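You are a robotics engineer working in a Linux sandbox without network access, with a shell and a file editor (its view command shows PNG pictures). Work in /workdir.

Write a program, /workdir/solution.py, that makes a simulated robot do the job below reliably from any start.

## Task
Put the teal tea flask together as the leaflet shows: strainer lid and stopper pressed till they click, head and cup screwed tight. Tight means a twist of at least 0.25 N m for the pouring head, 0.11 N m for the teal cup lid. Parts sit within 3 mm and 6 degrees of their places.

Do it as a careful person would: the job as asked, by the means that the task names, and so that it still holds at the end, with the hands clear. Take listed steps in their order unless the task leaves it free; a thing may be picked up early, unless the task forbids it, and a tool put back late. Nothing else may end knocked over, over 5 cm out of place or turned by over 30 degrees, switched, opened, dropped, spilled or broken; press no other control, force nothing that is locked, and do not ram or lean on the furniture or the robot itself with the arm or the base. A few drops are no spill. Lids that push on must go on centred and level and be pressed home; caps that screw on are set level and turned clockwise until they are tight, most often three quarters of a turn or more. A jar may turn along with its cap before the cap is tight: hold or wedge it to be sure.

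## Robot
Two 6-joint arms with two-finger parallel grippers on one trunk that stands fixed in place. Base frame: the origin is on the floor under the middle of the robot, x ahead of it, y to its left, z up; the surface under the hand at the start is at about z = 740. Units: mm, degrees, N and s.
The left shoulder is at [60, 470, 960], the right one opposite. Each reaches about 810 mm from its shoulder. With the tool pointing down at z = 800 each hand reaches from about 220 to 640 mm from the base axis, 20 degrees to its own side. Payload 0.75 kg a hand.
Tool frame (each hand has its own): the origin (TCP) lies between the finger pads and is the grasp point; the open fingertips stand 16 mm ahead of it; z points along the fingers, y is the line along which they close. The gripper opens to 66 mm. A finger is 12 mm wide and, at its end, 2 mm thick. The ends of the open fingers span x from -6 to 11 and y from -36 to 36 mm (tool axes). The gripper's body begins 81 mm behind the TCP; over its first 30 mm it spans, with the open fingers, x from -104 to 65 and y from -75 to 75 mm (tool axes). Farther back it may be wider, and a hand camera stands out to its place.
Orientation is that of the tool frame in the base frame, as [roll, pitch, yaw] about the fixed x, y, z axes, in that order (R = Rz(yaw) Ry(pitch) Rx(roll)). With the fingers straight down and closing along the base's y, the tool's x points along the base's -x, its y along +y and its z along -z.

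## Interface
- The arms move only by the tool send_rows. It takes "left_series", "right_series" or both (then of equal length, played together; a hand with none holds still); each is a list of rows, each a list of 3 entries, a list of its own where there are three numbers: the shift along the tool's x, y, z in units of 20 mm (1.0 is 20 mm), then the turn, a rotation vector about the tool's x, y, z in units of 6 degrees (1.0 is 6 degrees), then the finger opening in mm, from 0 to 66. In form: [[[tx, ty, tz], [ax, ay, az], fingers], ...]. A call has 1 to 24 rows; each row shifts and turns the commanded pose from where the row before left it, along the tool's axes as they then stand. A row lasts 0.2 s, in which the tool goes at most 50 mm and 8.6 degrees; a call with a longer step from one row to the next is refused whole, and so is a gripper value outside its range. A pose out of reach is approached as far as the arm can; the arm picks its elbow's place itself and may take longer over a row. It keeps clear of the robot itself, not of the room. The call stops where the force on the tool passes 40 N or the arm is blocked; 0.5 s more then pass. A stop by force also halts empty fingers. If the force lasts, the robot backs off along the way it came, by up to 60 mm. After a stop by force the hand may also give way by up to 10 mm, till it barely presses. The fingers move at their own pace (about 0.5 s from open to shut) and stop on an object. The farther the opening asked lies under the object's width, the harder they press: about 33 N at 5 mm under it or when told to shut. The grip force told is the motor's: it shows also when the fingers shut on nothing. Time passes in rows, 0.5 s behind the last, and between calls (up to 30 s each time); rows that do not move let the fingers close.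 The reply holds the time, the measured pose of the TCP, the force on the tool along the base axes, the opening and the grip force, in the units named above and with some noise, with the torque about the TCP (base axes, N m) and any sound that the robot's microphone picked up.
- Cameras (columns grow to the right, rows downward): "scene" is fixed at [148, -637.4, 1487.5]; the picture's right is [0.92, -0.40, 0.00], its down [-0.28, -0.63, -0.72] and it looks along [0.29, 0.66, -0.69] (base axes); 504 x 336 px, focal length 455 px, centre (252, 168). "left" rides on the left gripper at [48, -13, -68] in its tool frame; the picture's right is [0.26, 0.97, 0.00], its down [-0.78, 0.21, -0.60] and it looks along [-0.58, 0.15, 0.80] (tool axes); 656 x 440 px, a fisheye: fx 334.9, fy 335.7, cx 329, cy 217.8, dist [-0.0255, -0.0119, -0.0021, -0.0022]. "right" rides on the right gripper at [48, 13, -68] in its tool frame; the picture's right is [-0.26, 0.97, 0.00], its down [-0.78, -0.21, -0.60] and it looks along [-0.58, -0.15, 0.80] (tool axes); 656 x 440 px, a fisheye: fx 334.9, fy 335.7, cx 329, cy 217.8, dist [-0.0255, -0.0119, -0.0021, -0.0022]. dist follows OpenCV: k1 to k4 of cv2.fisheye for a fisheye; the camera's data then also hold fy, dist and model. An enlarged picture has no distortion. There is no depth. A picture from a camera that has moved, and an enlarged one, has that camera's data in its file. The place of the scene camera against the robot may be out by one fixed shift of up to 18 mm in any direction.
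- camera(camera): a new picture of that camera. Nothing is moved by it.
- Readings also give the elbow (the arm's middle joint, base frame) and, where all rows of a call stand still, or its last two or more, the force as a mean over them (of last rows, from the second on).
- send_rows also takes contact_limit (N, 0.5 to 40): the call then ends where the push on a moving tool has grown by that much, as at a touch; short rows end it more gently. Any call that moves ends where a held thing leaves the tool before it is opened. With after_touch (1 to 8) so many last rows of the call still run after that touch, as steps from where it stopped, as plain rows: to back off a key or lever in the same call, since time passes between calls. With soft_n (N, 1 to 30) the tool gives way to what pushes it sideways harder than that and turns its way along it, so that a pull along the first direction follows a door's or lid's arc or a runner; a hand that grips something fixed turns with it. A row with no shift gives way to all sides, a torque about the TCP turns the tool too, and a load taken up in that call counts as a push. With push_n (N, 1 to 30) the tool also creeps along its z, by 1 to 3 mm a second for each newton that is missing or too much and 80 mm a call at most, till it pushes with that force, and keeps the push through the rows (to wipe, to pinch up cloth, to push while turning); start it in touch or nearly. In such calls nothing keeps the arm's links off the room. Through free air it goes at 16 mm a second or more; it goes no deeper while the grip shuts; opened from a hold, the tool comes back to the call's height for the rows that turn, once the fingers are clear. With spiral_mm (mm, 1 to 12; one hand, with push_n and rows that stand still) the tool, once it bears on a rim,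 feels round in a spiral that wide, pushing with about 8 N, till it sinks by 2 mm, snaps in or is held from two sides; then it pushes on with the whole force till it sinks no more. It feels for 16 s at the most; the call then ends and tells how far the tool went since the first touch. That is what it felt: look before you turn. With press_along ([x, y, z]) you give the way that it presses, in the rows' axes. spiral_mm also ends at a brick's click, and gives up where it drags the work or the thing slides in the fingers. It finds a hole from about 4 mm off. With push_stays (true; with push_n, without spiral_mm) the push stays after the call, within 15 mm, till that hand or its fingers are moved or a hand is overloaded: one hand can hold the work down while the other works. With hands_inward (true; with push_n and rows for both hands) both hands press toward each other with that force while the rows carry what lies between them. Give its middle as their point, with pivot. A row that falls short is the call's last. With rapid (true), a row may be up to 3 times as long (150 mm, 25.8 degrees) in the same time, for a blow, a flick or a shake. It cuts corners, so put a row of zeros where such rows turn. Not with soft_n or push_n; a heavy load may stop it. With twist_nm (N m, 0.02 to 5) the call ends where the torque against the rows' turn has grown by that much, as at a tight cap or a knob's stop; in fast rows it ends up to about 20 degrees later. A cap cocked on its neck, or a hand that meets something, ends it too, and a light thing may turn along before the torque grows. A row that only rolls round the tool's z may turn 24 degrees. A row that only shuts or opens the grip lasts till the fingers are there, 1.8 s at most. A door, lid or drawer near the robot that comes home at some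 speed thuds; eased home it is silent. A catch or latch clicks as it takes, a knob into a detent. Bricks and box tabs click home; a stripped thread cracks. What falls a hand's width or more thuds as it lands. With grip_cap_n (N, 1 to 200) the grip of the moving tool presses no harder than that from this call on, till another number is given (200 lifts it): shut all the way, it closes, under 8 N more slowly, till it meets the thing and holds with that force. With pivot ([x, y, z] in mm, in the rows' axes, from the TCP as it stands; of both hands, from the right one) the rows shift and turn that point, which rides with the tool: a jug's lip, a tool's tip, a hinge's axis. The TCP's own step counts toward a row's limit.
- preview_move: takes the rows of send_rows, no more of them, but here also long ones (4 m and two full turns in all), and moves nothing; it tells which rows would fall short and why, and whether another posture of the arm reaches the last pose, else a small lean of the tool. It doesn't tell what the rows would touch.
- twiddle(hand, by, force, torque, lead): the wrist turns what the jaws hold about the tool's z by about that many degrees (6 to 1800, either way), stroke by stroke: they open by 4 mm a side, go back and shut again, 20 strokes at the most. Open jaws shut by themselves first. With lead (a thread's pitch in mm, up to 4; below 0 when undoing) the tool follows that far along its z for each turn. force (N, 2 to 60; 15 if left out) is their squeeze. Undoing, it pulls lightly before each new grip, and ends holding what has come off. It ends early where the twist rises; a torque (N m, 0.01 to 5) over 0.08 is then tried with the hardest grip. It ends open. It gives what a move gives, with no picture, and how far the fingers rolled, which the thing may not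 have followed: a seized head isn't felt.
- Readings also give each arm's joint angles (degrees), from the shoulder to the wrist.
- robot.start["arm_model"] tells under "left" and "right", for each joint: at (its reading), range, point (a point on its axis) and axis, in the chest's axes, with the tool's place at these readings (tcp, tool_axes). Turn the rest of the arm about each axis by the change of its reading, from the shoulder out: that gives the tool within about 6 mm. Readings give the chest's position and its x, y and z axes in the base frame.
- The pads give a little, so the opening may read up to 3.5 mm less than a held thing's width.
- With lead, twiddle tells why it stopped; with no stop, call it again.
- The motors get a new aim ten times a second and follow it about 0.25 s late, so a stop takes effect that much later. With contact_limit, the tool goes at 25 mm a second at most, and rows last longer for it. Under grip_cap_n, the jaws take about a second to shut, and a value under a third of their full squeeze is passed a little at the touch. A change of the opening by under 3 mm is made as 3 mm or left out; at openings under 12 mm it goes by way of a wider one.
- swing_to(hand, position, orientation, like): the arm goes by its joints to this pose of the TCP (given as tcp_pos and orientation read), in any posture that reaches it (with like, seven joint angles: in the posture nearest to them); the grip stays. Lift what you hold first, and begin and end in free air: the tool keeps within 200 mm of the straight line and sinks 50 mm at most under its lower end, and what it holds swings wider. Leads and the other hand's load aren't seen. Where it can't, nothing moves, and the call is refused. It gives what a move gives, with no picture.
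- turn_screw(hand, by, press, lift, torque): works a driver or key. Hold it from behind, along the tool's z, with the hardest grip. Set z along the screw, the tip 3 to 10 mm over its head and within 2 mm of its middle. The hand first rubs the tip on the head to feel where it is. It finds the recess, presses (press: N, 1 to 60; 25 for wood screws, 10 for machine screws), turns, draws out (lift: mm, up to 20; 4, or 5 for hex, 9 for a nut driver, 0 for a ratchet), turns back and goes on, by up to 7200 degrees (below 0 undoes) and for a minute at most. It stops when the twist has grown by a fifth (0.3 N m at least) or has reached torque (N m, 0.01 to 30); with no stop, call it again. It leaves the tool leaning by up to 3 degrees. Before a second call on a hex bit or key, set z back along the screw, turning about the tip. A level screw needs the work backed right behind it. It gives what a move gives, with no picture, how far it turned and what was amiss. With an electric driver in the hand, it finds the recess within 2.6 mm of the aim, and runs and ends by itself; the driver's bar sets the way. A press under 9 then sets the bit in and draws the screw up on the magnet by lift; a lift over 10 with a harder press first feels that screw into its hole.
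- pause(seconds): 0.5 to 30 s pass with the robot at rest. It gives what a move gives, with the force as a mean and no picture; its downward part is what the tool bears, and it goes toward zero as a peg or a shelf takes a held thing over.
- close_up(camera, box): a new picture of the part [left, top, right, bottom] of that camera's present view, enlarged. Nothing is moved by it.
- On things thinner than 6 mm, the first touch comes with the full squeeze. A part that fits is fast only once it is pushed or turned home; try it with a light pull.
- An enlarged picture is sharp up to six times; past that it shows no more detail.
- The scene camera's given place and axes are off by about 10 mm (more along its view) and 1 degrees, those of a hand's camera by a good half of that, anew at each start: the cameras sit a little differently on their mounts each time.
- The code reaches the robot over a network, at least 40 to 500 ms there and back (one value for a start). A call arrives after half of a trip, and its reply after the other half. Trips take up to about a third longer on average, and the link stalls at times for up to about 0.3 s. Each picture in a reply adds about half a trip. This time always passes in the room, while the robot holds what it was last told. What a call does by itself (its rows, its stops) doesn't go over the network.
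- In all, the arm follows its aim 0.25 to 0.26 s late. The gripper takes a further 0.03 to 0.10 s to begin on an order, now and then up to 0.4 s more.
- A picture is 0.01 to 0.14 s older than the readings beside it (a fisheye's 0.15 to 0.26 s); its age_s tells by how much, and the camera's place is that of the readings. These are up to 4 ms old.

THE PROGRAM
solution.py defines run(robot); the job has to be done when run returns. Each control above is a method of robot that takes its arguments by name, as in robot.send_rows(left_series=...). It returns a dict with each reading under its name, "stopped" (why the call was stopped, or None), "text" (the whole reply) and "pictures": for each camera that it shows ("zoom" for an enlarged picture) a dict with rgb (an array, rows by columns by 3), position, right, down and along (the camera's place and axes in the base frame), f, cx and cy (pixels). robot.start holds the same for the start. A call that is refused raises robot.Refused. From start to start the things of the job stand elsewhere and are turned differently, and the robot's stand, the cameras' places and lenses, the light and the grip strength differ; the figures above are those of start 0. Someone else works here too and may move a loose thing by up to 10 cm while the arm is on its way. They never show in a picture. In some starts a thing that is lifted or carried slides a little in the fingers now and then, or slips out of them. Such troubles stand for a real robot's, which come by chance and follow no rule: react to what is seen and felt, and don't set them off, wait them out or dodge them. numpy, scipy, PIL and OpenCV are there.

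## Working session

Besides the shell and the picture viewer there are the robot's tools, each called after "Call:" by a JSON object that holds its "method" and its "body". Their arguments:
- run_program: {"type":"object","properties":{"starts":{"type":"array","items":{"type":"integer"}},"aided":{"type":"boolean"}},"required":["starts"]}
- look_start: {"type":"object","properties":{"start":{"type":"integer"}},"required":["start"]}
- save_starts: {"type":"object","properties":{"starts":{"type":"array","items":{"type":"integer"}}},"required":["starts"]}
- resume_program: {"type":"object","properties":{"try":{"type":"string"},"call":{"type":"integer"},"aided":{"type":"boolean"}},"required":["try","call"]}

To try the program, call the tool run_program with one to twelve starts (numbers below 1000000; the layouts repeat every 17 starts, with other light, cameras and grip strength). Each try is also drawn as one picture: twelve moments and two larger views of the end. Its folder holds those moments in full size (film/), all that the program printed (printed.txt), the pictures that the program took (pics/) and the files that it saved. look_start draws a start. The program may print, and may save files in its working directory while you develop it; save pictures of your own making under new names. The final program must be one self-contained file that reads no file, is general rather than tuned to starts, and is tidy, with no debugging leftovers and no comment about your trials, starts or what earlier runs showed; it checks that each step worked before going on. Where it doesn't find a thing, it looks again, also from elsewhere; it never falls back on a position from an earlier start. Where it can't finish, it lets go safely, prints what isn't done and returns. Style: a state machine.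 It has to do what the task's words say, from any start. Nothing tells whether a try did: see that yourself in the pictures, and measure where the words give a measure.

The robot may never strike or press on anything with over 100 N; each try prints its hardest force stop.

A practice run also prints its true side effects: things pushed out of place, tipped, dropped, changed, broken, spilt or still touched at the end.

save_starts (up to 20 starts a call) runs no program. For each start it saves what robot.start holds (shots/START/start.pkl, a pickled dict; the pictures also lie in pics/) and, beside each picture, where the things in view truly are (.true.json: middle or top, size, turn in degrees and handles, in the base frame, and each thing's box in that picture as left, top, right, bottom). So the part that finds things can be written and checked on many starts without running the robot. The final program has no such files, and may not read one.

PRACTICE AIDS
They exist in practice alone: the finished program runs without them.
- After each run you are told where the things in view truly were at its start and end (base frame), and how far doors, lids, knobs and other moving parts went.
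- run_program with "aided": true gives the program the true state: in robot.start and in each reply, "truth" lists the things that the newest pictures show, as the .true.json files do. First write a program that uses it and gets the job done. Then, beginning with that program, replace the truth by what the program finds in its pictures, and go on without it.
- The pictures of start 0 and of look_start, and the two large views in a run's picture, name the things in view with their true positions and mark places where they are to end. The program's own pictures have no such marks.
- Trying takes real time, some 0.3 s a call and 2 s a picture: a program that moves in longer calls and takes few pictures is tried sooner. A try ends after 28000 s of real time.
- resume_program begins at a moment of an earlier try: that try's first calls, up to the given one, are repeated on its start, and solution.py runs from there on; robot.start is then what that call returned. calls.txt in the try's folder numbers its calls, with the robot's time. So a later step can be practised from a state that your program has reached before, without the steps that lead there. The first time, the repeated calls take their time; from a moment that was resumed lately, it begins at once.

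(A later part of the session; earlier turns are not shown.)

```bash
cd /workdir; sed -n 1,60p solution.py
```

```text
"""Puts the tea flask together with two arms, guided by the two hand cameras.

Units are mm, degrees and N. Positions are in the base frame unless named otherwise.
"""
from collections import namedtuple
from contextlib import suppress
from functools import lru_cache

import cv2
import numpy as np
from scipy.ndimage import gaussian_filter1d
from scipy.spatial import ConvexHull
from scipy.spatial.transform import Rotation

TABLE = 740.0
UP = np.array([0.0, 0.0, 1.0])
CIRCLE = np.array([[np.cos(a), np.sin(a), 0] for a in np.radians(np.arange(0, 360, 20))])


class Trouble(Exception):
    """A step has not worked; the state machine decides what comes next."""


class Infeasible(Trouble):
    """A move can't be made, and has not been begun."""


class Stopped(Trouble):
    """The robot has cut a move short."""


class Caught(Trouble):
    """The part in the fingers has missed its way onto the flask."""


# ---------------------------------------------------------------- kinematics

SIGN = {"left": 1, "right": -1}
SHOULDER = {side: np.array([60.0, 470.0 * sign, 960.0]) for side, sign in SIGN.items()}
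FLANGE = np.array([[0.0, 0, 1], [0, 1, 0], [-1, 0, 0]])
JOINT_LOW = np.array([-172, -101, 18, -172, -103, -172])
JOINT_HIGH = np.array([172, 69, 169, 172, 124, 172])


def unit(v):
    return v / np.linalg.norm(v, axis=-1, keepdims=True)


def turn(vector):
    return Rotation.from_rotvec(vector).as_matrix()


def spin(axis, degrees):
    """Rotation about the x (0), y (1) or z (2) axis."""
    c, s = np.cos(np.radians(degrees)), np.sin(np.radians(degrees))
    i, j = (axis + 1) % 3, (axis + 2) % 3
    matrix = np.eye(3)
    matrix[i, i], matrix[j, j], matrix[i, j], matrix[j, i] = c, c, -s, s
    return matrix
```

```bash
cd /workdir && wc -l src/*.py && cat src/e_plan.py
```

```text
  134 src/a_base.py
  305 src/b_vision.py
  288 src/c_arm.py
  161 src/d_bench.py
  267 src/e_plan.py
  637 src/f_job.py
   13 src/y_run.py
 1805 total


# ------------------------------------------------------------------ planning

# tips: height of the fingertips on the part; width: what they grip there, with so many newtons; wall: how far
# beside its axis they grip. Then three heights of its underside over the table: where it meets the flask,
# where it is let go and where it belongs.
Part = namedtuple("Part", "tips width grip wall entry letgo seat")
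FLASK, SEAL, CARRY_RING = "flask body", "orange seal", "carry ring"
PARTS = {FLASK: Part(108, 42.4, 30, 0, 0, 0, 0),
         "grip sleeve": Part(36, 59, 12, 0, 100, 9, 10),
         SEAL: Part(2.1, 4.4, 12, 24.1, 124.1, 120.2, 100),
         CARRY_RING: Part(1, 55, 20, 0, 124.1, 103, 104),
         "leaf basket": Part(51.5, 41, 14, 0, 124, 72.5, 74),
         "strainer lid": Part(11, 13, 25, 0, 134, 127.5, 127.8),
         "pouring head": Part(31, 49.8, 25, 0, 134, 113.5, 110.3),
         "red stopper": Part(9, 30, 25, 0, 158.5, 151.5, 152),
         "cup lid": Part(34, 58, 15, 0, 158.5, 129, 126.6)}
ORDER = list(PARTS)
# Rings, and the slope at which they are hooked over the neck.
RINGS = {SEAL: 0.3, CARRY_RING: 0.2}
# Parts that click: the opening of the fingers that press them, and the height of the face that they press on.
CLICKS = {"strainer lid": (21, 9), "red stopper": (12, 18.5)}
# Caps: the twist in N m that makes them tight, and the grips with which they are run down and tightened.
CAPS = {"pouring head": (0.25, 12, 30), "cup lid": (0.11, 8, 25)}
LEAD, SPARE_TWIST = 3.0, 0.16

# Ways in which a part may lie cocked on the neck: how much lower, how far aside and how steeply.
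COCKED = ((1, 0.5, 0.12), (4.5, 1, 0.27), (6, 2, 0.47), (7.5, 3.3, 0.7))
# Where a fallen part is gripped across: the height on its axis, and its width there.
WAISTS = {FLASK: (65, 52), "grip sleeve": (25, 59), "leaf basket": (55, 41), "strainer lid": (7.4, 41),
          "pouring head": (31, 49.8), "red stopper": (12.5, 30), "cup lid": (28, 58)}
STANDOFF = 65.0
STATIONS = [np.array([x, y, TABLE]) for x in (280, 305, 330) for y in range(-120, 121, 20)]
SPARE_PLACES = [np.array([x, y, TABLE]) for x in range(280, 490, 40) for y in range(-360, 361, 40)]
GAP = 55.0              # the room that a part needs round its axis where it is put down
STAND_EDGE = 184.0      # a low hand has to stay this far ahead of the robot's middle
HOLD_HEIGHT, HOLD_POINT = 74.0, TIPS - [0, 0, 5]
WRIST = np.array([[x, y, z] for x in (-38, 0, 38) for y in (-38, 0, 38) for z in (-165, -205)])
# R: the tool's axes; point: the point of the tool that comes to this height on the part's axis.
Grip = namedtuple("Grip", "score arm R pitch height point width", defaults=[None] * 4)
NO_GRIP = Grip(-150, None, None)


def stack(step):
    """The flask as it is before this step of the job."""
    return Stack([(SHAPES[name], PARTS[name].seat) for name in ORDER[:max(step, 1)]])


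def clearance(points, posts):
    """The least gap between points and upright posts given as rows of x, y, radius and top."""
    posts = np.reshape(posts, (-1, 4))
    beside = np.linalg.norm(points[:, None, :2] - posts[:, :2], axis=2) - posts[:, 2]
    return np.maximum(beside, points[:, 2:] - posts[:, 3]).min(initial=1e3)


def outward(arm, place, pitch):
    """The tool's axes for working at a place with the wrist unrolled."""
    return leaning(heading(place - SHOULDER[arm.side]), pitch)


def serves(arm, place, pitch):
    """Whether the fingertips reach this place, and some way round it."""
    R = outward(arm, place, pitch)
    return arm.solve(place + 8 * unit(-R[:, 0] * [1, 1, 0]) - R @ TIPS, R) is not None


@lru_cache
def hand(opening):
    """Points of the hand in the tool frame."""
    return np.array([[x, y, z] for x in np.linspace(-104, 65, 6) for y in np.linspace(-75, 75, 5) for z in (-81, -125)]
                    + [[x, y, -58] for x in (30, 66) for y in (-36, 0, 36)]
                    + [point for which in (-1, 1) for piece in (FINGER, FINGER_ROOT, (FINGER + FINGER[1]) / 2)
                       for point in finger_points(piece, which, opening)])


def opening_for(width):
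    return min(width + 22, OPEN)


def floats(height, R, opening):
    """Whether the hand stays off the table with the TCP at this height."""
    points = hand(opening)
    return (height + points @ R[2] > TABLE + np.minimum(0.2 * (TIPS[2] - points[:, 2]), 7) - 0.5).all()


def room_along(arm, path, R, posts, opening=OPEN, farthest=0.0):
    """The hand's least gap on a path: to posts, to the robot's stand, and to where the leaflet may lean."""
    if any(arm.solve(spot, R) is None for spot in path):
        return -1
    points, wrist = (np.vstack([piece @ R.T + spot for spot in path]) for piece in (hand(opening), WRIST))
    out, high = points[:, 0], points[:, 2] - TABLE
    return min(clearance(np.vstack([points, wrist]), posts), np.maximum(out - STAND_EDGE, high - 110).min(),
               (max(600, farthest + 25) + 0.364 * high - out).min())


def ease(arm, p, R, posts, opening, farthest=0.0):
    """How well a hand gets to a pose at the table and away from it; 30 at best."""
    if not floats(p[2], R, opening):
        return -np.inf
    path = [p, p - STANDOFF / 2 * R[:, 2], p - STANDOFF * R[:, 2], p + 70 * UP]
    room = room_along(arm, path, R, posts, opening, farthest)
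    if room <= 0 or arm.over(p, R, TABLE + 250) is None:
        return -np.inf
    joints = np.abs([arm.solve(spot, R) for spot in path])
    return (min(room, 22) + min(room, 8) - 0.04 * joints[:, 5].max() - 0.1 * joints[:, 3].max()
            - 0.6 * max(36 - joints[:, 2].min(), 0) - max(joints[:, 3].max() - 75, 0) - max(10 - joints[:, 4].min(), 0))


def landings(name, held, opening):
    """The pitches at which a held part can be let go, with tolls for the handling that it then still needs."""
    # It is stood up, else laid on its side, else left upside down; the lid drops upright from a steep tilt.
    tilts = [(0, 60, 0), (140, 12, 100)] if name == "strainer lid" else [(0, 16, 0), (90, 16, 50), (180, 8, 100)]
    tilts.append((0, 180, 300))     # at the worst it is left to settle by itself
    found = []
    for pitch in np.arange(-48, 61, 3.0):
        R = leaning(0, pitch)
        solid = held.carried(np.zeros(3), R)
        if floats(TABLE + solid.extent(-UP) - solid.middle[2], R, opening):
            misses = [(abs(tilt(solid.axis) - angle), slack, toll) for angle, slack, toll in tilts]
            found += [(toll + miss + 0.1 * abs(pitch), pitch) for miss, slack, toll in misses if miss < slack]
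    return sorted(found)


def standing_grips(name, arm, pitches):
    """Grips from above in the frame of the part: the lower corners of the fingertips come to their height on it."""
    part = PARTS[name]
    for pitch in pitches:
        sine, cosine = np.sin(np.radians(pitch)), np.cos(np.radians(pitch))
        point = TIPS + [5 * abs(sine) * sine, part.wall * SIGN[arm.side], 5 * abs(sine) * cosine]
        toll = abs(pitch) * {SEAL: 0.8, CARRY_RING: 0.5}.get(name, 0.25)
        yield Grip(-toll, arm, leaning(0, pitch), pitch, part.tips, point, part.width)


def lying_grips(name, arm):
    """Grips on a fallen part in its own frame: across it, or end to end so as to move it."""
    shape, (waist, width) = SHAPES[name], WAISTS[name]
    grips = [Grip(0, arm, leaning(0, pitch), pitch, waist, HOLD_POINT, width) for pitch in range(-175, 180, 10)]
    grips += [Grip(-10, arm, leaning(0, 90) @ spin(2, roll), 0, shape.height / 2, TIPS + (shape.radius - 13) * UP,
                   shape.height) for roll in (-90, 90) if 40 < shape.height < 61]
    for grip in grips:
        held = Solid(shape, np.zeros(3)).within(grip.height * UP - grip.R @ grip.point, grip.R)
        for toll, _ in landings(name, held, opening_for(grip.width))[:1]:
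            yield grip._replace(score=grip.score - 0.8 * toll)


class Layout(namedtuple("Layout", "arms step solids rest loop")):
    """The table before a step of the job: how the flask and the loose parts rest, and the posts of the rings' rest."""

    def moved(self, name, solid):
        return self._replace(solids={**self.solids, name: solid})

    def loose(self):
        return [name for name in ORDER[max(self.step, 1):] if name in self.solids]

    def fallen(self):
        return [name for name in [FLASK, *self.loose()] if tilt(self.solids[name].axis) > 60]

    def post(self, name):
        solid = self.solids[name]
        radius = np.hypot(solid.shape.radius, solid.shape.height / 2 * np.hypot(*solid.axis[:2]))
        top = TABLE + stack(self.step).height if name == FLASK else solid.middle[2] + solid.extent(UP)
        return [*solid.middle[:2], radius, top]

    def posts(self, *but):
        """What is on the table, but for the named parts; the flask's wide post covers the ring's loop."""
        posts = [self.post(name) for name in [FLASK, *self.loose()] if name not in but]
        if FLASK not in but and self.step > ORDER.index(CARRY_RING):
            posts.append([*self.solids[FLASK].foot[:2], 57, TABLE + 110])
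        on_rest = any(self.solids[name].foot[2] > TABLE + 1 for name in RINGS if name in but and name in self.solids)
        return posts if on_rest else posts + self.rest

    def crowd(self, station):
        """The loose parts that leave the flask no room at this station."""
        return [name for name in self.loose() if clearance(station[None], self.post(name)) < GAP]

    def best(self, name, grips, solid, posts):
        """The best of these grips, each tried at all turns about the part's axis."""
        lean, best = toward(solid.axis) if tilt(solid.axis) > 4 else np.eye(3), NO_GRIP
        farthest = solid.middle[0] + solid.extent(np.array([1.0, 0, 0]))
        for grip in sorted(grips, key=lambda grip: -grip.score):
            for yaw in range(0, 360, 10) if grip.score + 30 > best.score else ():
                R = lean @ spin(2, yaw) @ grip.R
                if R[2, 2] > -0.4 or (name == CARRY_RING and abs(R[:, 1] @ self.loop) > 0.45):
                    continue
                score = grip.score + ease(grip.arm, solid.at(grip.height) - R @ grip.point, R, posts,
                                          opening_for(grip.width), farthest)
                if name == SEAL:    # it is best pinched at its high side
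                    score -= 60 * (R[2, 1] * SIGN[grip.arm.side] + np.sin(np.radians(tilt(solid.axis))))
                if score > best.score:
                    best = grip._replace(score=score, R=R)
        return best

    def grip(self, name, station, top=None):
        """How a part is best taken so that the same grip brings it to the station; it may lie on top of the flask."""
        if name in self.fallen():
            return NO_GRIP
        goal = station + (PARTS[name].tips + (stack(self.step).height + 30 if self.step else 70)) * UP
        grips = [grip for arm in self.arms for grip in standing_grips(name, arm, range(0, 37, 9))
                 if serves(arm, goal, grip.pitch)]
        return self.best(name, grips, top or self.solids[name], self.posts(name, FLASK) if top else self.posts(name))

    def grip_aside(self, name):
        """How a part is best taken so as to put it down somewhere else, upright if that can be done."""
        grips = [grip for arm in self.arms for grip in
                 (lying_grips(name, arm) if name in self.fallen() else standing_grips(name, arm, range(-36, 55, 9)))]
        return self.best(name, grips, self.solids[name], self.posts(name))

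    def landing(self, name, arm, held, station):
        """The best place and tool axes for putting a held part down, or None; the flask goes to the station."""
        posts, opening, options = self.posts(name) + self.rest, opening_for(arm.width), {}
        taken = posts + [[*station[:2], 45, TABLE]] * (name != FLASK)
        for _, pitch in landings(name, held, opening):
            upright = tilt(leaning(0, pitch) @ held.axis) < 60
            for place in SPARE_PLACES + [station] * (name == FLASK and upright):
                gap, out = clearance(place[None], taken), (place - SHOULDER[arm.side]) * [1, 1, 0]
                for yaw in range(0, 360, 30) if gap > GAP + (not upright) * held.shape.height / 2 else ():
                    R = leaning(heading(out) + yaw, pitch)
                    solid = held.carried(np.zeros(3), R).resting(place, TABLE)
                    score = (ease(arm, solid.foot - R @ held.foot, R, posts, opening) + 0.3 * min(gap, 100)
                             - 0.1 * max(np.linalg.norm(out), 420) + 200 * (place is station))
                    if not upright:     # it will be taken again from its top end, and not over the robot's stand
                        score += 0.3 * min(place[0], 400) - 20 * solid.axis @ unit(out)
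                    if score > options.get(tuple(place), [-np.inf])[0]:
                        options[tuple(place)] = score, place, R, Solid(held.shape, place) if upright else solid
            if options:
                return max(sorted(options.values(), key=lambda option: option[0])[-8:],
                           key=lambda option: option[0] + self.moved(name, option[3]).outlook(name, station))[1:3]

    def outlook(self, name, station):
        """How well the job would go on from here, after this part has been put down."""
        if name in self.fallen():
            return self.grip_aside(name).score
        return 0 if name == FLASK else self.rate(station)

    def hold(self):
        """How one hand best holds the flask from the side while the other one turns this step's cap."""
        foot, posts, best = self.solids[FLASK].foot, self.posts(FLASK, ORDER[self.step]), NO_GRIP
        for holder, turner in (self.arms, self.arms[::-1]):
            for swerve in range(-20, 41, 5) if serves(turner, foot + 205 * UP, 0) else ():
                R = leaning(heading(foot - SHOULDER[holder.side]) - swerve * SIGN[holder.side], 85)
                path = [foot + HOLD_HEIGHT * UP - R @ HOLD_POINT - back * R[:, 2] for back in (0, 40, 80)]
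                room = room_along(holder, path, R, posts)
                margin = min((hand(OPEN) @ R.T + spot)[:, 0].min() for spot in path) - STAND_EDGE - 13
                score = 14 + min(room, margin, 16) - 0.25 * abs(swerve)
                if min(room, margin) > 2 and score > best.score:
                    best = Grip(score, holder, R)
        return best

    def rate(self, station):
        """How well the rest of the job would go with the flask at this station, once there is room there."""
        layout, scores = self, []
        if not self.step:
            crowd = self.crowd(station)
            if set(crowd) & set(RINGS) or clearance(station[None], self.rest) < GAP:
                return -1e4
            layout = self._replace(solids={name: solid for name, solid in self.solids.items() if name not in crowd})
            scores = [self.grip_aside(name).score - 15 for name in crowd]
            if station is not self.solids[FLASK].foot:
                scores.append(layout.grip(FLASK, station).score - 5)
        for step in range(max(self.step, 1), len(ORDER)):
            layout = layout.moved(FLASK, Solid(stack(step), station))._replace(step=step)
            if ORDER[step] in layout.solids:    # a part that no grip brings there is put nearer first
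                scores.append(max(layout.grip(ORDER[step], station).score, -20))
            if ORDER[step] in CAPS:
                scores.append(layout.hold().score)
        return sum(score - 30 for score in scores) + 2 * min(scores)
```

```bash
cd /workdir && cat src/d_bench.py
```

```text
# ------------------------------------------------------- what stands where

REST_TOP = TABLE + 12
ERROR_SIZES = np.array([1.2, 0.8, 0.8, 3.0, 1.5, 4.0, 0.8, 0.8, 1.5, 0.6, 0.6])


def at_rest(solid, rest):
    """A solid as it rests near this pose: on the table or, if it is a ring, flat on the posts of the rings' rest."""
    axis = solid.axis if 10 < tilt(solid.axis) < 170 else UP * np.sign(solid.axis[2])
    over_rest = not rest or min(np.linalg.norm(solid.middle[:2] - post[:2]) for post in rest) < 19
    level = REST_TOP if solid.shape.height < 7 and axis[2] == 1 and over_rest else TABLE
    return Solid(solid.shape, solid.foot, axis).resting(solid.middle, level)


class Mark:
    """A part that rests untouched in one place."""

    def __init__(self, solid):
        self.solid = solid


class Sighting:
    """A solid as an arm's camera saw it; it is kept in the tool frame, so it follows the calibration."""

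    def __init__(self, view, solid):
        self.arm, self.q, self.score = view.arm, view.q, solid.score
        self.seen, self.enlarged = solid.within(*self.arm.pose(self.q)), "dist" not in view.picture

    def placed(self, rest):
        """The solid where it must be if it is at rest."""
        p, R = self.arm.pose(self.q)
        eye, solid = p + R @ (CAMERA_PLACE[self.arm.side] + self.arm.mount[:3]), self.seen.carried(p, R)
        ray, drop = solid.middle - eye, at_rest(solid, rest).middle[2] - solid.middle[2]
        return at_rest(solid.moved(ray * drop / ray[2]), rest)

    def terms(self, mark):
        """The miss against a mark in units of doubt, and how the arm's errors and the mark's place change it."""
        arm, q, sagging = self.arm, self.q, [1, 2, 4]
        p, R = arm.pose(q)
        solid = self.seen.carried(p, R)
        _, _, points, axes = chain(arm.side, q + arm.offsets(q))
        points = np.vstack([points, points[sagging], p, p])
        axes = np.radians(np.vstack([axes, axes[sagging] * gravity_levers(arm.side, q)[sagging, None], R.T[:2]]))
        ray = solid.middle - p - R @ CAMERA_PLACE[arm.side]
        along, far = np.outer(unit(ray), unit(ray)), np.linalg.norm(ray)
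        depth_doubt, lean_doubt = (0.004, 1) if self.enlarged else (0.15, 6)
        weight = (np.eye(3) - along) / (0.4 + 0.0015 * far) + along / (0.4 + depth_doubt * far)
        upright = np.eye(3)[:2] / np.radians((0.3 + 20 / solid.shape.height) * lean_doubt)
        miss = np.r_[weight @ (solid.middle - mark.solid.at(solid.shape.height / 2)), upright @ solid.axis]
        rates = np.vstack([weight @ np.cross(axes, solid.middle - points).T, upright @ np.cross(axes, solid.axis).T])
        return miss, rates, np.vstack([-weight[:, :2], np.zeros((2, 2))])


def calibrate(arms, pairs, tolerances=(3, 3)):
    """Finds the errors of both arms' readings, and the upright marks' places, from pairs of sighting and mark."""
    pairs = [(sighting, mark) for sighting, mark in pairs if tilt(mark.solid.axis) < 1]
    marks = list(dict.fromkeys(mark for _, mark in pairs))
    prior = np.r_[np.tile(ERROR_SIZES ** -2.0, 2), np.full(2 * len(marks), 1e-6)]
    for tolerance in tolerances:
        normal = np.diag(prior)
        pull = prior * np.concatenate([*(arm.errors for arm in arms), np.zeros(2 * len(marks))])
        for sighting, mark in pairs:
            miss, by_errors, by_place = sighting.terms(mark)
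            rates = np.zeros((5, len(prior)))
            first, spot = 11 * arms.index(sighting.arm), 22 + 2 * marks.index(mark)
            rates[:, first:first + 11], rates[:, spot:spot + 2] = by_errors, by_place
            trust = 1 / (1 + miss @ miss / tolerance ** 2)
            normal += trust * rates.T @ rates
            pull += trust * rates.T @ miss
        step = -np.linalg.solve(normal, pull)
        for arm, change in zip(arms, step[:22].reshape(2, 11)):
            arm.errors += change
        for mark, shift in zip(marks, step[22:].reshape(-1, 2)):
            mark.solid = mark.solid.moved(np.r_[shift, 0])


# For each part a circle on its surface (radius, height), and its colour there against the table's.
PAINT = {"flask body": ((26, 90), (-0.7, 0.17, -0.57)), "grip sleeve": ((28, 50.1), (-0.05, 0.06, 0.1)),
         "orange seal": ((24, 4.5), (0.44, -0.39, -0.37)), "carry ring": ((24.7, 6), (-0.1, 0.22, -0.78)),
         "leaf basket": ((17.5, 60), (-0.15, 0.24, -0.1)), "strainer lid": ((14, 9), (-0.13, 0.23, -0.1)),
         "pouring head": ((17.5, 48.3), (-0.15, 0.26, -0.94)), "red stopper": ((8, 18.5), (1.03, 0.19, -1.1)),
         "cup lid": ((16, 51), (-1.0, 0.24, -0.25))}
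# The tilts at which a part may come to rest when it has fallen.
FALLS = {"flask body": (92, 180), "grip sleeve": (90,), "orange seal": (20, 40), "carry ring": (20, 40),
         "leaf basket": (86, 180), "strainer lid": (140, 180), "pouring head": (97, 180), "red stopper": (90, 180),
         "cup lid": (90, 180)}
LOOP = np.array([[x, y * side, 4] for x, y in ((29, 14), (33, 14), (38, 14), (43, 13.7), (49, 10.7), (53, 5))
                 for side in (-1, 1)])
FIELD = np.array([[x, y, TABLE] for x in range(225, 700, 45) for y in range(-495, 500, 45)])


def colour_miss(colours, name):
    """How far colours, taken against the table's, lie from this part's; up to 3 is usual."""
    usual = PAINT[name][1]
    return np.linalg.norm((colours - usual) / [0.04 + 0.2 * abs(usual[0]), 0.04 + 0.15 * abs(usual[1]), 0.25], axis=-1)


def fallen_axes(name):
    return [spin(2, yaw) @ spin(1, angle) @ UP for angle in FALLS[name]
            for yaw in (range(0, 360, 20) if angle < 180 else [0])]


def detect(view, name, shape, axes=(UP,), raised=0):
    """Solids in a whole picture that have this shape, one of these axes and, so far raised, this part's colour."""
    paint = np.add(PAINT[name][0], (0, raised))
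    near = FIELD[view.inside(view.project(FIELD), -20) & (np.linalg.norm(FIELD - view.eye, axis=1) < 540)]
    table_colour = np.median(view.colours(near[view.shows(near) & (near[:, 0] < 620)]), 0)
    upright, level = tilt(axes[0]) == 0, REST_TOP if name in RINGS else TABLE
    height = paint[1] if upright else shape.radius
    patch = np.array([[x, y, level - TABLE + height] for x in range(-39, 40, 3) for y in range(-39, 40, 3)])
    rough = [search(view, Solid(shape, spot, axis).resting(spot, level), 30, 0.025) for spot in near
             if (colour_miss(view.colours(spot + patch) - table_colour, name) < 2.5).sum() > 10 for axis in axes]

    def likeness(solid):
        miss = np.inf
        for radius, height in [paint] if upright else (shape.outline + np.roll(shape.outline, 1, 0)) / 2:
            points = solid.at(height) + radius * CIRCLE @ solid.frame.T
            points = points[view.shows(points) & ~solid.hides(view.eye, points)]
            if len(points) > 2 and abs(solid.middle[2] - solid.extent(-UP) - level) < 55:
                miss = min(miss, colour_miss(np.median(view.colours(points), 0) - table_colour, name))
        return solid.score * view.shows(solid.contour(view.eye, 3)[0]).mean() * np.exp(-(miss / 4) ** 4)

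    rough = sorted(sorted(rough, key=lambda solid: solid.score)[-60:], key=likeness)[-4:]
    found = [fit(view, search(view, solid, 12, 0.05), 1.5 if upright else 6, 8) for solid in rough]
    for solid in found:
        solid.score = likeness(solid)
    return [solid for solid in found if solid.score > 0.6]


def loop_direction(view, ring):
    """The way in which the carry ring's loop points."""
    lean = toward(ring.axis)
    own = np.median(view.colours(ring.at(6) + 24.7 * CIRCLE @ lean.T), 0)

    def unlikeness(yaw):
        points = ring.foot + LOOP @ (lean @ spin(2, yaw)).T
        miss = np.linalg.norm((view.colours(points) - own) / [0.1, 0.1, 0.4], axis=1)
        return np.where(view.shows(points), miss.clip(0, 3), 1.8).sum()

    return lean @ spin(2, min(range(0, 360, 4), key=unlikeness))[:, 0]


def agree(detections, rest, reach):
    """For each part, the pose on which most views agree within reach, and their sightings of it."""
    groups = []
    for name, views in detections.items():
        solids = {sighting: sighting.placed(rest) for sightings in views for sighting in sightings}
        for solid in solids.values():
            near = [[s for s in sightings if np.linalg.norm((solids[s].middle - solid.middle)[:2]) < reach
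                     and solids[s].axis @ solid.axis > 0.96] for sightings in views]
            group = [sightings[0] for sightings in near if sightings]
            foot, axis = np.median([[solids[s].foot, solids[s].axis] for s in group], 0)
            groups.append((sum((s.score - 0.55) ** 2 for s in group), name, Solid(solid.shape, foot, axis), group))
    chosen = {}
    for support, name, solid, group in sorted(groups, key=lambda g: -g[0]):
        apart = all(np.linalg.norm((solid.middle - other.middle)[:2]) > 35 for other, _ in chosen.values())
        if name not in chosen and support > 0.05 and apart:
            chosen[name] = solid, group
    return chosen
```

```bash
cd /workdir && sed -n 1,330p src/f_job.py
```

```text
# ----------------------------------------------------------------------- job

# Poses of the left hand from which the table is searched: x, y, z, yaw and pitch.
LOOKOUTS = [(400, 420, 1060, -90, -12), (400, 170, 1050, -110, 0), (350, 210, 1050, 70, 0), (290, 200, 1050, -15, -12),
            (490, 340, 1040, 0, -10), (450, 130, 1040, -160, 0), (330, 20, 1020, -60, 0)]
ROLL_AXIS = np.array([0.7, 0, TIPS[2]])
TRIES = 7       # troubles at one step of the job before it is given up
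ERRANDS = 16    # how often parts may be moved about on the table in all


class Job:
    """The state machine: each state is a method that returns the next one, or raises Trouble."""

    def __init__(self, robot):
        self.robot = robot
        self.arms = [Arm(robot, side) for side in SIGN]
        self.marks, self.pairs = {}, []
        self.station, self.rest, self.loop = None, [], None
        self.step, self.troubles, self.errands, self.fastened = 0, 0, 0, False
        self.doubtful = set()   # parts that may have fallen over
        self.arm, self.pitch = self.arms[0], 0
        self.errand = None      # a part that is being moved on the table
        self.held = None        # the part in the fingers, in the tool frame
        self.top = None         # the part that has been laid on the flask

    # what is known

    @property
    def name(self):
        return self.errand or ORDER[self.step]

    @property
    def part(self):
        return PARTS[self.name]

    @property
    def other(self):
        return self.arms[1 - self.arms.index(self.arm)]

    def flask(self):
        return Solid(stack(self.step), self.marks[FLASK].solid.foot)

    def layout(self):
        solids = {name: mark.solid for name, mark in self.marks.items()}
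        return Layout(self.arms, self.step, solids, self.rest, self.loop)

    def others(self):
        """What stands on the table beside the part that is being worked on."""
        loose = [self.marks[name].solid for name in self.layout().loose() if name != self.name]
        return loose + [self.flask()] * (self.name != FLASK)

    def note(self, name, view, solid, untouched=True):
        """Takes a sighting of a part at rest into the calibration, and gives the part's pose after that."""
        sighting = Sighting(view, solid)
        placed = sighting.placed(self.rest)
        if not untouched or np.linalg.norm(placed.foot - self.marks[name].solid.foot) > 11:
            self.marks[name] = Mark(placed)
        self.pairs.append((sighting, self.marks[name]))
        calibrate(self.arms, self.pairs, (8, 3, 3))
        log("   note", name, "score %.2f" % solid.score, sighting.terms(self.marks[name])[0], solid.foot, tilt(solid.axis))  #D
        return sighting.seen.carried(*view.arm.pose(view.q))

    def measure(self, arm, solid, span, slack, screens=(), axes=()):
        """Looks closely at a solid that should be within span of this place, and may have one of the other axes."""
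        view = arm.look([solid], span + 4 + 8 * bool(axes), screens)
        found = locate(view, solid, span, slack)
        turned = [Solid(solid.shape, solid.middle - axis * solid.shape.height / 2, axis) for axis in axes]
        rough = [search(view, at_rest(guess, self.rest), span) for guess in turned]
        for other in (locate(view, guess, 3, 6) for guess in sorted(rough, key=lambda guess: -guess.score)[:6]):
            log("      other %.2f vs %.2f" % (other.score, found.score), other.axis, found.axis)  #D
            if other.score > found.score + 0.02:
                found = other
        shot(view, [found], "%.2f" % found.score)  #D
        keep(self, view, found)  #D
        if found.score < (0.45 if isinstance(solid.shape, Stack) else 0.6):
            raise Trouble("a part isn't where it was last seen")
        return view, found

    def measure_held(self, screens=()):
        """Finds the part in the fingers, also if it has slid or swung there."""
        expected = self.held.carried(*self.arm.pose())
        view = self.arm.look([expected], 14, screens)
        found = locate(view, expected, 6, 4)
        if found.score < 0.8:
            pinch = view.p + view.R @ (TIPS - [0, 0, 3])
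            swings = [view.R @ spin(1, angle) @ view.R.T for angle in range(-24, 25, 8)]
            guesses = [expected.carried(pinch - swing @ pinch + slide * view.R[:, 2], swing)
                       for swing in swings for slide in (0, 8)]
            found = max(found, *(locate(view, guess, 8, 6) for guess in guesses), key=lambda solid: solid.score)
        shot(view, [found], "held %.2f" % found.score)  #D
        keep(self, view, found)  #D
        log("   held %.2f" % found.score, found.within(view.p, view.R).foot, found.within(view.p, view.R).axis, self.arm.width, "moved", found.foot - expected.foot)  #D
        if found.score < 0.6:
            raise Trouble(f"the {self.name} isn't to be seen in the fingers")
        self.held = found.within(view.p, view.R)

    def check_flask(self):
        """Makes sure that the flask still stands under the held part."""
        view = self.arm.look([self.flask()], 8, [self.held.carried(*self.arm.pose())])
        found = fit(view, self.flask(), 0.5)
        shot(view, [found], "check %.2f" % found.score)  #D
        log("   check %.2f" % found.score, found.at(self.part.entry) - self.station - self.part.entry * UP, len(visible_contour(view, self.flask())[0]))  #D
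        if found.score < 0.4:
            raise Caught("the flask isn't where it was last seen")

    def check_free(self):
        """Makes sure that the flask hasn't swung the part in the fingers."""
        free = self.held
        self.measure_held([self.flask()])
        log("   swung", np.degrees(np.linalg.norm(free.axis - self.held.axis)))  #D
        if np.linalg.norm(free.axis - self.held.axis) > np.radians(8):
            raise Caught(f"the {self.name} has caught on the rim")
        if self.name == SEAL:   # it springs back
            self.held = free

    # getting about

    def over(self, arm, p, R, height):
        place = arm.over(p, R, height)
        if place is None:
            raise Infeasible(f"the {arm.side} arm can't rise there")
        return place

    def rise(self, arm, height):
        p, R = arm.pose()
        if p[2] < height - 5:
            try:
                arm.glide(self.over(arm, p, R, height), R, step=25)
            except Infeasible:
                arm.swing(lifted(arm.side, arm.q, height - p[2]))

    def park(self, arm):
        q = arm.joints_for(np.array([290, 430 * SIGN[arm.side], 1030.0]), leaning(0, 0))
        if np.abs(q - arm.q).max() > 5:
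            self.rise(arm, 985)
            arm.swing(q)

    def travel(self, p, R):
        """Takes the working hand and its load to a pose, over the top of everything."""
        arm = self.arm
        tallest = max(60 if self.held and self.name == FLASK else stack(self.step).height,
                      self.top.at(self.top.shape.height)[2] - TABLE if self.top else 0)
        ends = [self.held.foot, self.held.at(self.held.shape.height)] if self.held else [20 * UP]
        height = TABLE + tallest + 30 + np.linalg.norm(ends, axis=1).max()
        self.rise(arm, height)
        high = self.over(arm, p, R, height)
        arm.swing(arm.joints_for(high, R))
        if np.linalg.norm(high - p) > 3:
            arm.glide(p, R, step=20)
        arm.send([], 2)

    def pose_for(self, foot, dip=0.0):
        """The tool's pose that has the held part upright with its underside here; dip lowers a ring's far side."""
        R = outward(self.arm, foot, self.pitch)
        for _ in range(2):
            R = turn(np.cross(R @ self.held.axis, unit(UP + dip * R[:, 1] * SIGN[self.arm.side]))) @ R
        return foot - R @ self.held.foot, R

    def pose_over(self, height, beyond=0.0, dip=0.0):
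        """That pose for this height over the station, or so far beyond it as seen from the fingers."""
        away = outward(self.arm, self.station, 0)[:, 1] * SIGN[self.arm.side]
        return self.pose_for(self.station + height * UP + beyond * away, dip)

    def bring(self, pose, across, along):
        self.arm.glide(*pose, step=4, rest=3)
        self.arm.settle(*pose, self.held.foot, across, along)

    def squeeze(self, width, force):
        self.arm.set_grip(0, force)
        if not max(width - 4.5, 1.5) < self.arm.width < width + 2:
            raise Trouble(f"the fingers didn't close on the {self.name}")

    def set_down(self):
        """Puts the held part down in a free place, upright if the hand can do that, and looks how it rests."""
        arm, name = self.arm, self.name
        with suppress(Trouble):
            self.measure_held()
        landing = self.layout().landing(name, arm, self.held, self.station)
        if landing is None:
            raise Trouble(f"there is no room to put the {name} down")
        place, R = landing
        log("   landing", name, place, "tool", R[:, 2], "part", R @ self.held.axis)  #D
        self.travel(self.held.carried(np.zeros(3), R).resting(place, TABLE).foot - R @ self.held.foot + 70 * UP, R)
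        with suppress(Trouble):
            self.measure_held()
        if tilt(R @ self.held.axis) < 4:
            R = toward(R @ self.held.axis).T @ R
        solid = self.held.carried(np.zeros(3), R).resting(place, TABLE)
        p = solid.foot - R @ self.held.foot
        if not floats(p[2] + 4, R, arm.width):
            raise Trouble(f"the {name} has swung in the fingers")
        arm.glide(p + 8 * UP, R, rest=3)
        arm.glide(p - (0 if name in RINGS else 3) * UP, R, step=3, rest=3)
        arm.set_grip(opening_for(arm.width))
        self.held = None
        self.doubtful.add(name)
        arm.glide(p - STANDOFF * R[:, 2], R, rest=4)
        expected = Solid(solid.shape, place) if tilt(solid.axis) < 60 else solid
        self.note(name, *self.measure(arm, expected, 14, 3, self.others(), [UP, *fallen_axes(name)]), False)

    def lower(self):
        """Lowers the held part right where it is, till it or the hand touches something."""
        p, R = self.arm.pose()
        solid = self.held.carried(p, R)
        drop = solid.resting(solid.middle, TABLE).foot - solid.foot
        with suppress(Trouble):
            self.arm.send([self.arm.joints_for(p + drop, R, self.arm.q[3])], contact_limit=8)

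    def use_nearer_hand(self):
        self.arm = min(self.arms, key=lambda arm: np.linalg.norm(self.station - SHOULDER[arm.side]))
        self.park(self.other)

    def come_over(self, solid, R, opening, height, point, screens=()):
        """Measures the flask or the part on it, and brings a point of the working hand to this height on that."""
        arm = self.arm
        arm.set_grip(OPEN)
        self.travel(solid.at(solid.shape.height + 18) - R @ point, R)
        p = self.measure(arm, solid, 8, 1.5, screens)[1].at(height) - R @ point
        arm.set_grip(opening)
        arm.glide(p, R, step=8, rest=3)
        arm.settle(p, R, point, 0.7, 1.8)
        return p

    def clear_hands(self):
        """Opens both hands, backs them off the way their fingers point, the upright one first, and parks them."""
        self.held = None
        for arm in sorted(self.arms, key=lambda arm: arm.pose()[1][2, 2]):
            p, R = arm.pose()
            if p[2] < 980:
                arm.set_grip(min(arm.width + 16, OPEN))
                with suppress(Infeasible):
                    arm.glide(self.over(arm, p - (75 if tilt(-R[:, 2]) > 60 else 35) * R[:, 2], R, 0), R)
            self.park(arm)

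    # states

    def prepare(self):
        """Learns how each camera sits on its hand."""
        for arm in self.arms:
            self.park(arm)
            if self.troubles:
                arm.roll(20 * self.troubles, 20, rest=2)
            pictures = []
            for opening in (30, OPEN):
                arm.set_grip(opening)
                reply = self.robot.close_up(camera=arm.side, box=[160, 90, 500, 330])
                pictures.append((reply["pictures"]["zoom"], arm.width))
            if arm.find_fingertips(pictures) < 0.7:
                raise Trouble(f"the {arm.side} camera doesn't show the fingertips clearly")
        return self.survey

    def survey(self):
        """Finds the flask and the loose parts from several sides, and with them the errors of the arms' readings."""
        shapes = {**{name: SHAPES[name] for name in ORDER[self.step + bool(self.top):]}, FLASK: stack(self.step)}
        detections, earlier, known = {name: [] for name in shapes}, self.pairs, self.marks
        for lookouts in (LOOKOUTS[:4], LOOKOUTS[4:]):
            for arm in self.arms:
                sign = SIGN[arm.side]
                arm.set_grip(OPEN)
                for x, y, z, yaw, pitch in lookouts:
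                    yaw += 12 * (self.troubles % 3)
                    arm.swing(arm.joints_for(np.array([x, y * sign, z], float), leaning(yaw * sign, pitch)))
                    arm.send([], 2)
                    view = arm.overview()
                    keep(self, view, None)  #D
                    for name, views in detections.items():
                        found = detect(view, name, shapes[name])
                        if name in self.doubtful and (name != FLASK or not self.step):
                            found += detect(view, name, shapes[name], fallen_axes(name))
                        for step in (self.step - 1, self.step) if name == FLASK and self.step > 5 else ():
                            found += detect(view, ORDER[step], stack(step + 1), raised=PARTS[ORDER[step]].seat)
                        views.append([Sighting(view, solid) for solid in sorted(found, key=lambda s: -s.score)])
                self.park(arm)
            for reach in (70, 25, 8):
                chosen = agree(detections, self.rest, reach)
                self.marks = {name: Mark(Solid(shapes[name], solid.foot, solid.axis))
                              for name, (solid, _) in chosen.items()}
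                self.pairs = earlier + [(s, self.marks[name]) for name, (_, group) in chosen.items() for s in group]
                calibrate(self.arms, self.pairs, (30, 10, 5, 3, 3))
            log("survey", {k: (len(g), *f.middle[:2].round().tolist(), *([round(tilt(f.axis)), round(heading(f.axis))] if tilt(f.axis) > 1 else [])) for k, (f, g) in chosen.items()})  #D
            if len(chosen) == len(shapes) and min(len(group) for _, group in chosen.values()) > 1:
                break
        later = {name: known[name] for name in ORDER[self.step + 1:] if name in known and self.step}
        self.marks = {**later, **self.marks}
        missing = [name for name in shapes if name not in self.marks]
        self.doubtful.update(missing)
        if missing and (not self.step or missing != [self.name]):
            raise Trouble("not found: " + ", ".join(missing))
        if not self.step:
            return self.plan
        self.station = self.marks[FLASK].solid.foot
        unsure = self.name not in chosen or (len(chosen[self.name][1]) < 3 and self.troubles % 2)
        return self.inspect if unsure or self.top else self.arrange

    def plan(self):
        """Chooses where the flask is put together."""
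        seal, ring = (self.marks[name].solid.foot for name in RINGS)
        self.loop = unit((ring - seal) * [1, 1, 0])
        self.rest = [[*(seal + self.loop * along)[:2], 21, REST_TOP + 6] for along in range(-15, 135, 20)]
        layout = self.layout()
        self.station = max([layout.solids[FLASK].foot] * (FLASK not in layout.fallen()) + STATIONS, key=layout.rate)
        log("station", self.station, layout.rate(self.station), layout.crowd(self.station), [arm.errors for arm in self.arms])  #D
        return self.arrange

    def arrange(self):
        """Has fallen parts stood up; before the job, has the station cleared and the flask brought there."""
        layout = self.layout()
        errands = layout.fallen()
        if not self.step:
            astray = np.linalg.norm(layout.solids[FLASK].foot - self.station) > 10
            errands += layout.crowd(self.station) + [FLASK] * int(astray)
        self.errand = next(iter(errands), None)
        return self.take if self.errand or self.step else self.advance

    def advance(self):
        self.step, self.troubles, self.fastened, self.top = self.step + 1, 0, False, None
        self.doubtful.clear()
        log("==", ORDER[self.step:][:1])  #D
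        return self.take if self.step < len(ORDER) else self.finish

    def take(self):
        """Takes a part from the table, or off the flask if it lies there badly."""
        name, layout, planned = self.name, self.layout(), self.top or self.marks[self.name].solid
        grip = layout.grip(name, self.station, self.top) if self.errand in (None, FLASK) else NO_GRIP
        if grip.arm is None and not self.top:
            self.errand, grip = name, layout.grip_aside(name)
        if grip.arm is None:
            raise Trouble(f"no hand has room to take the {name}")
```

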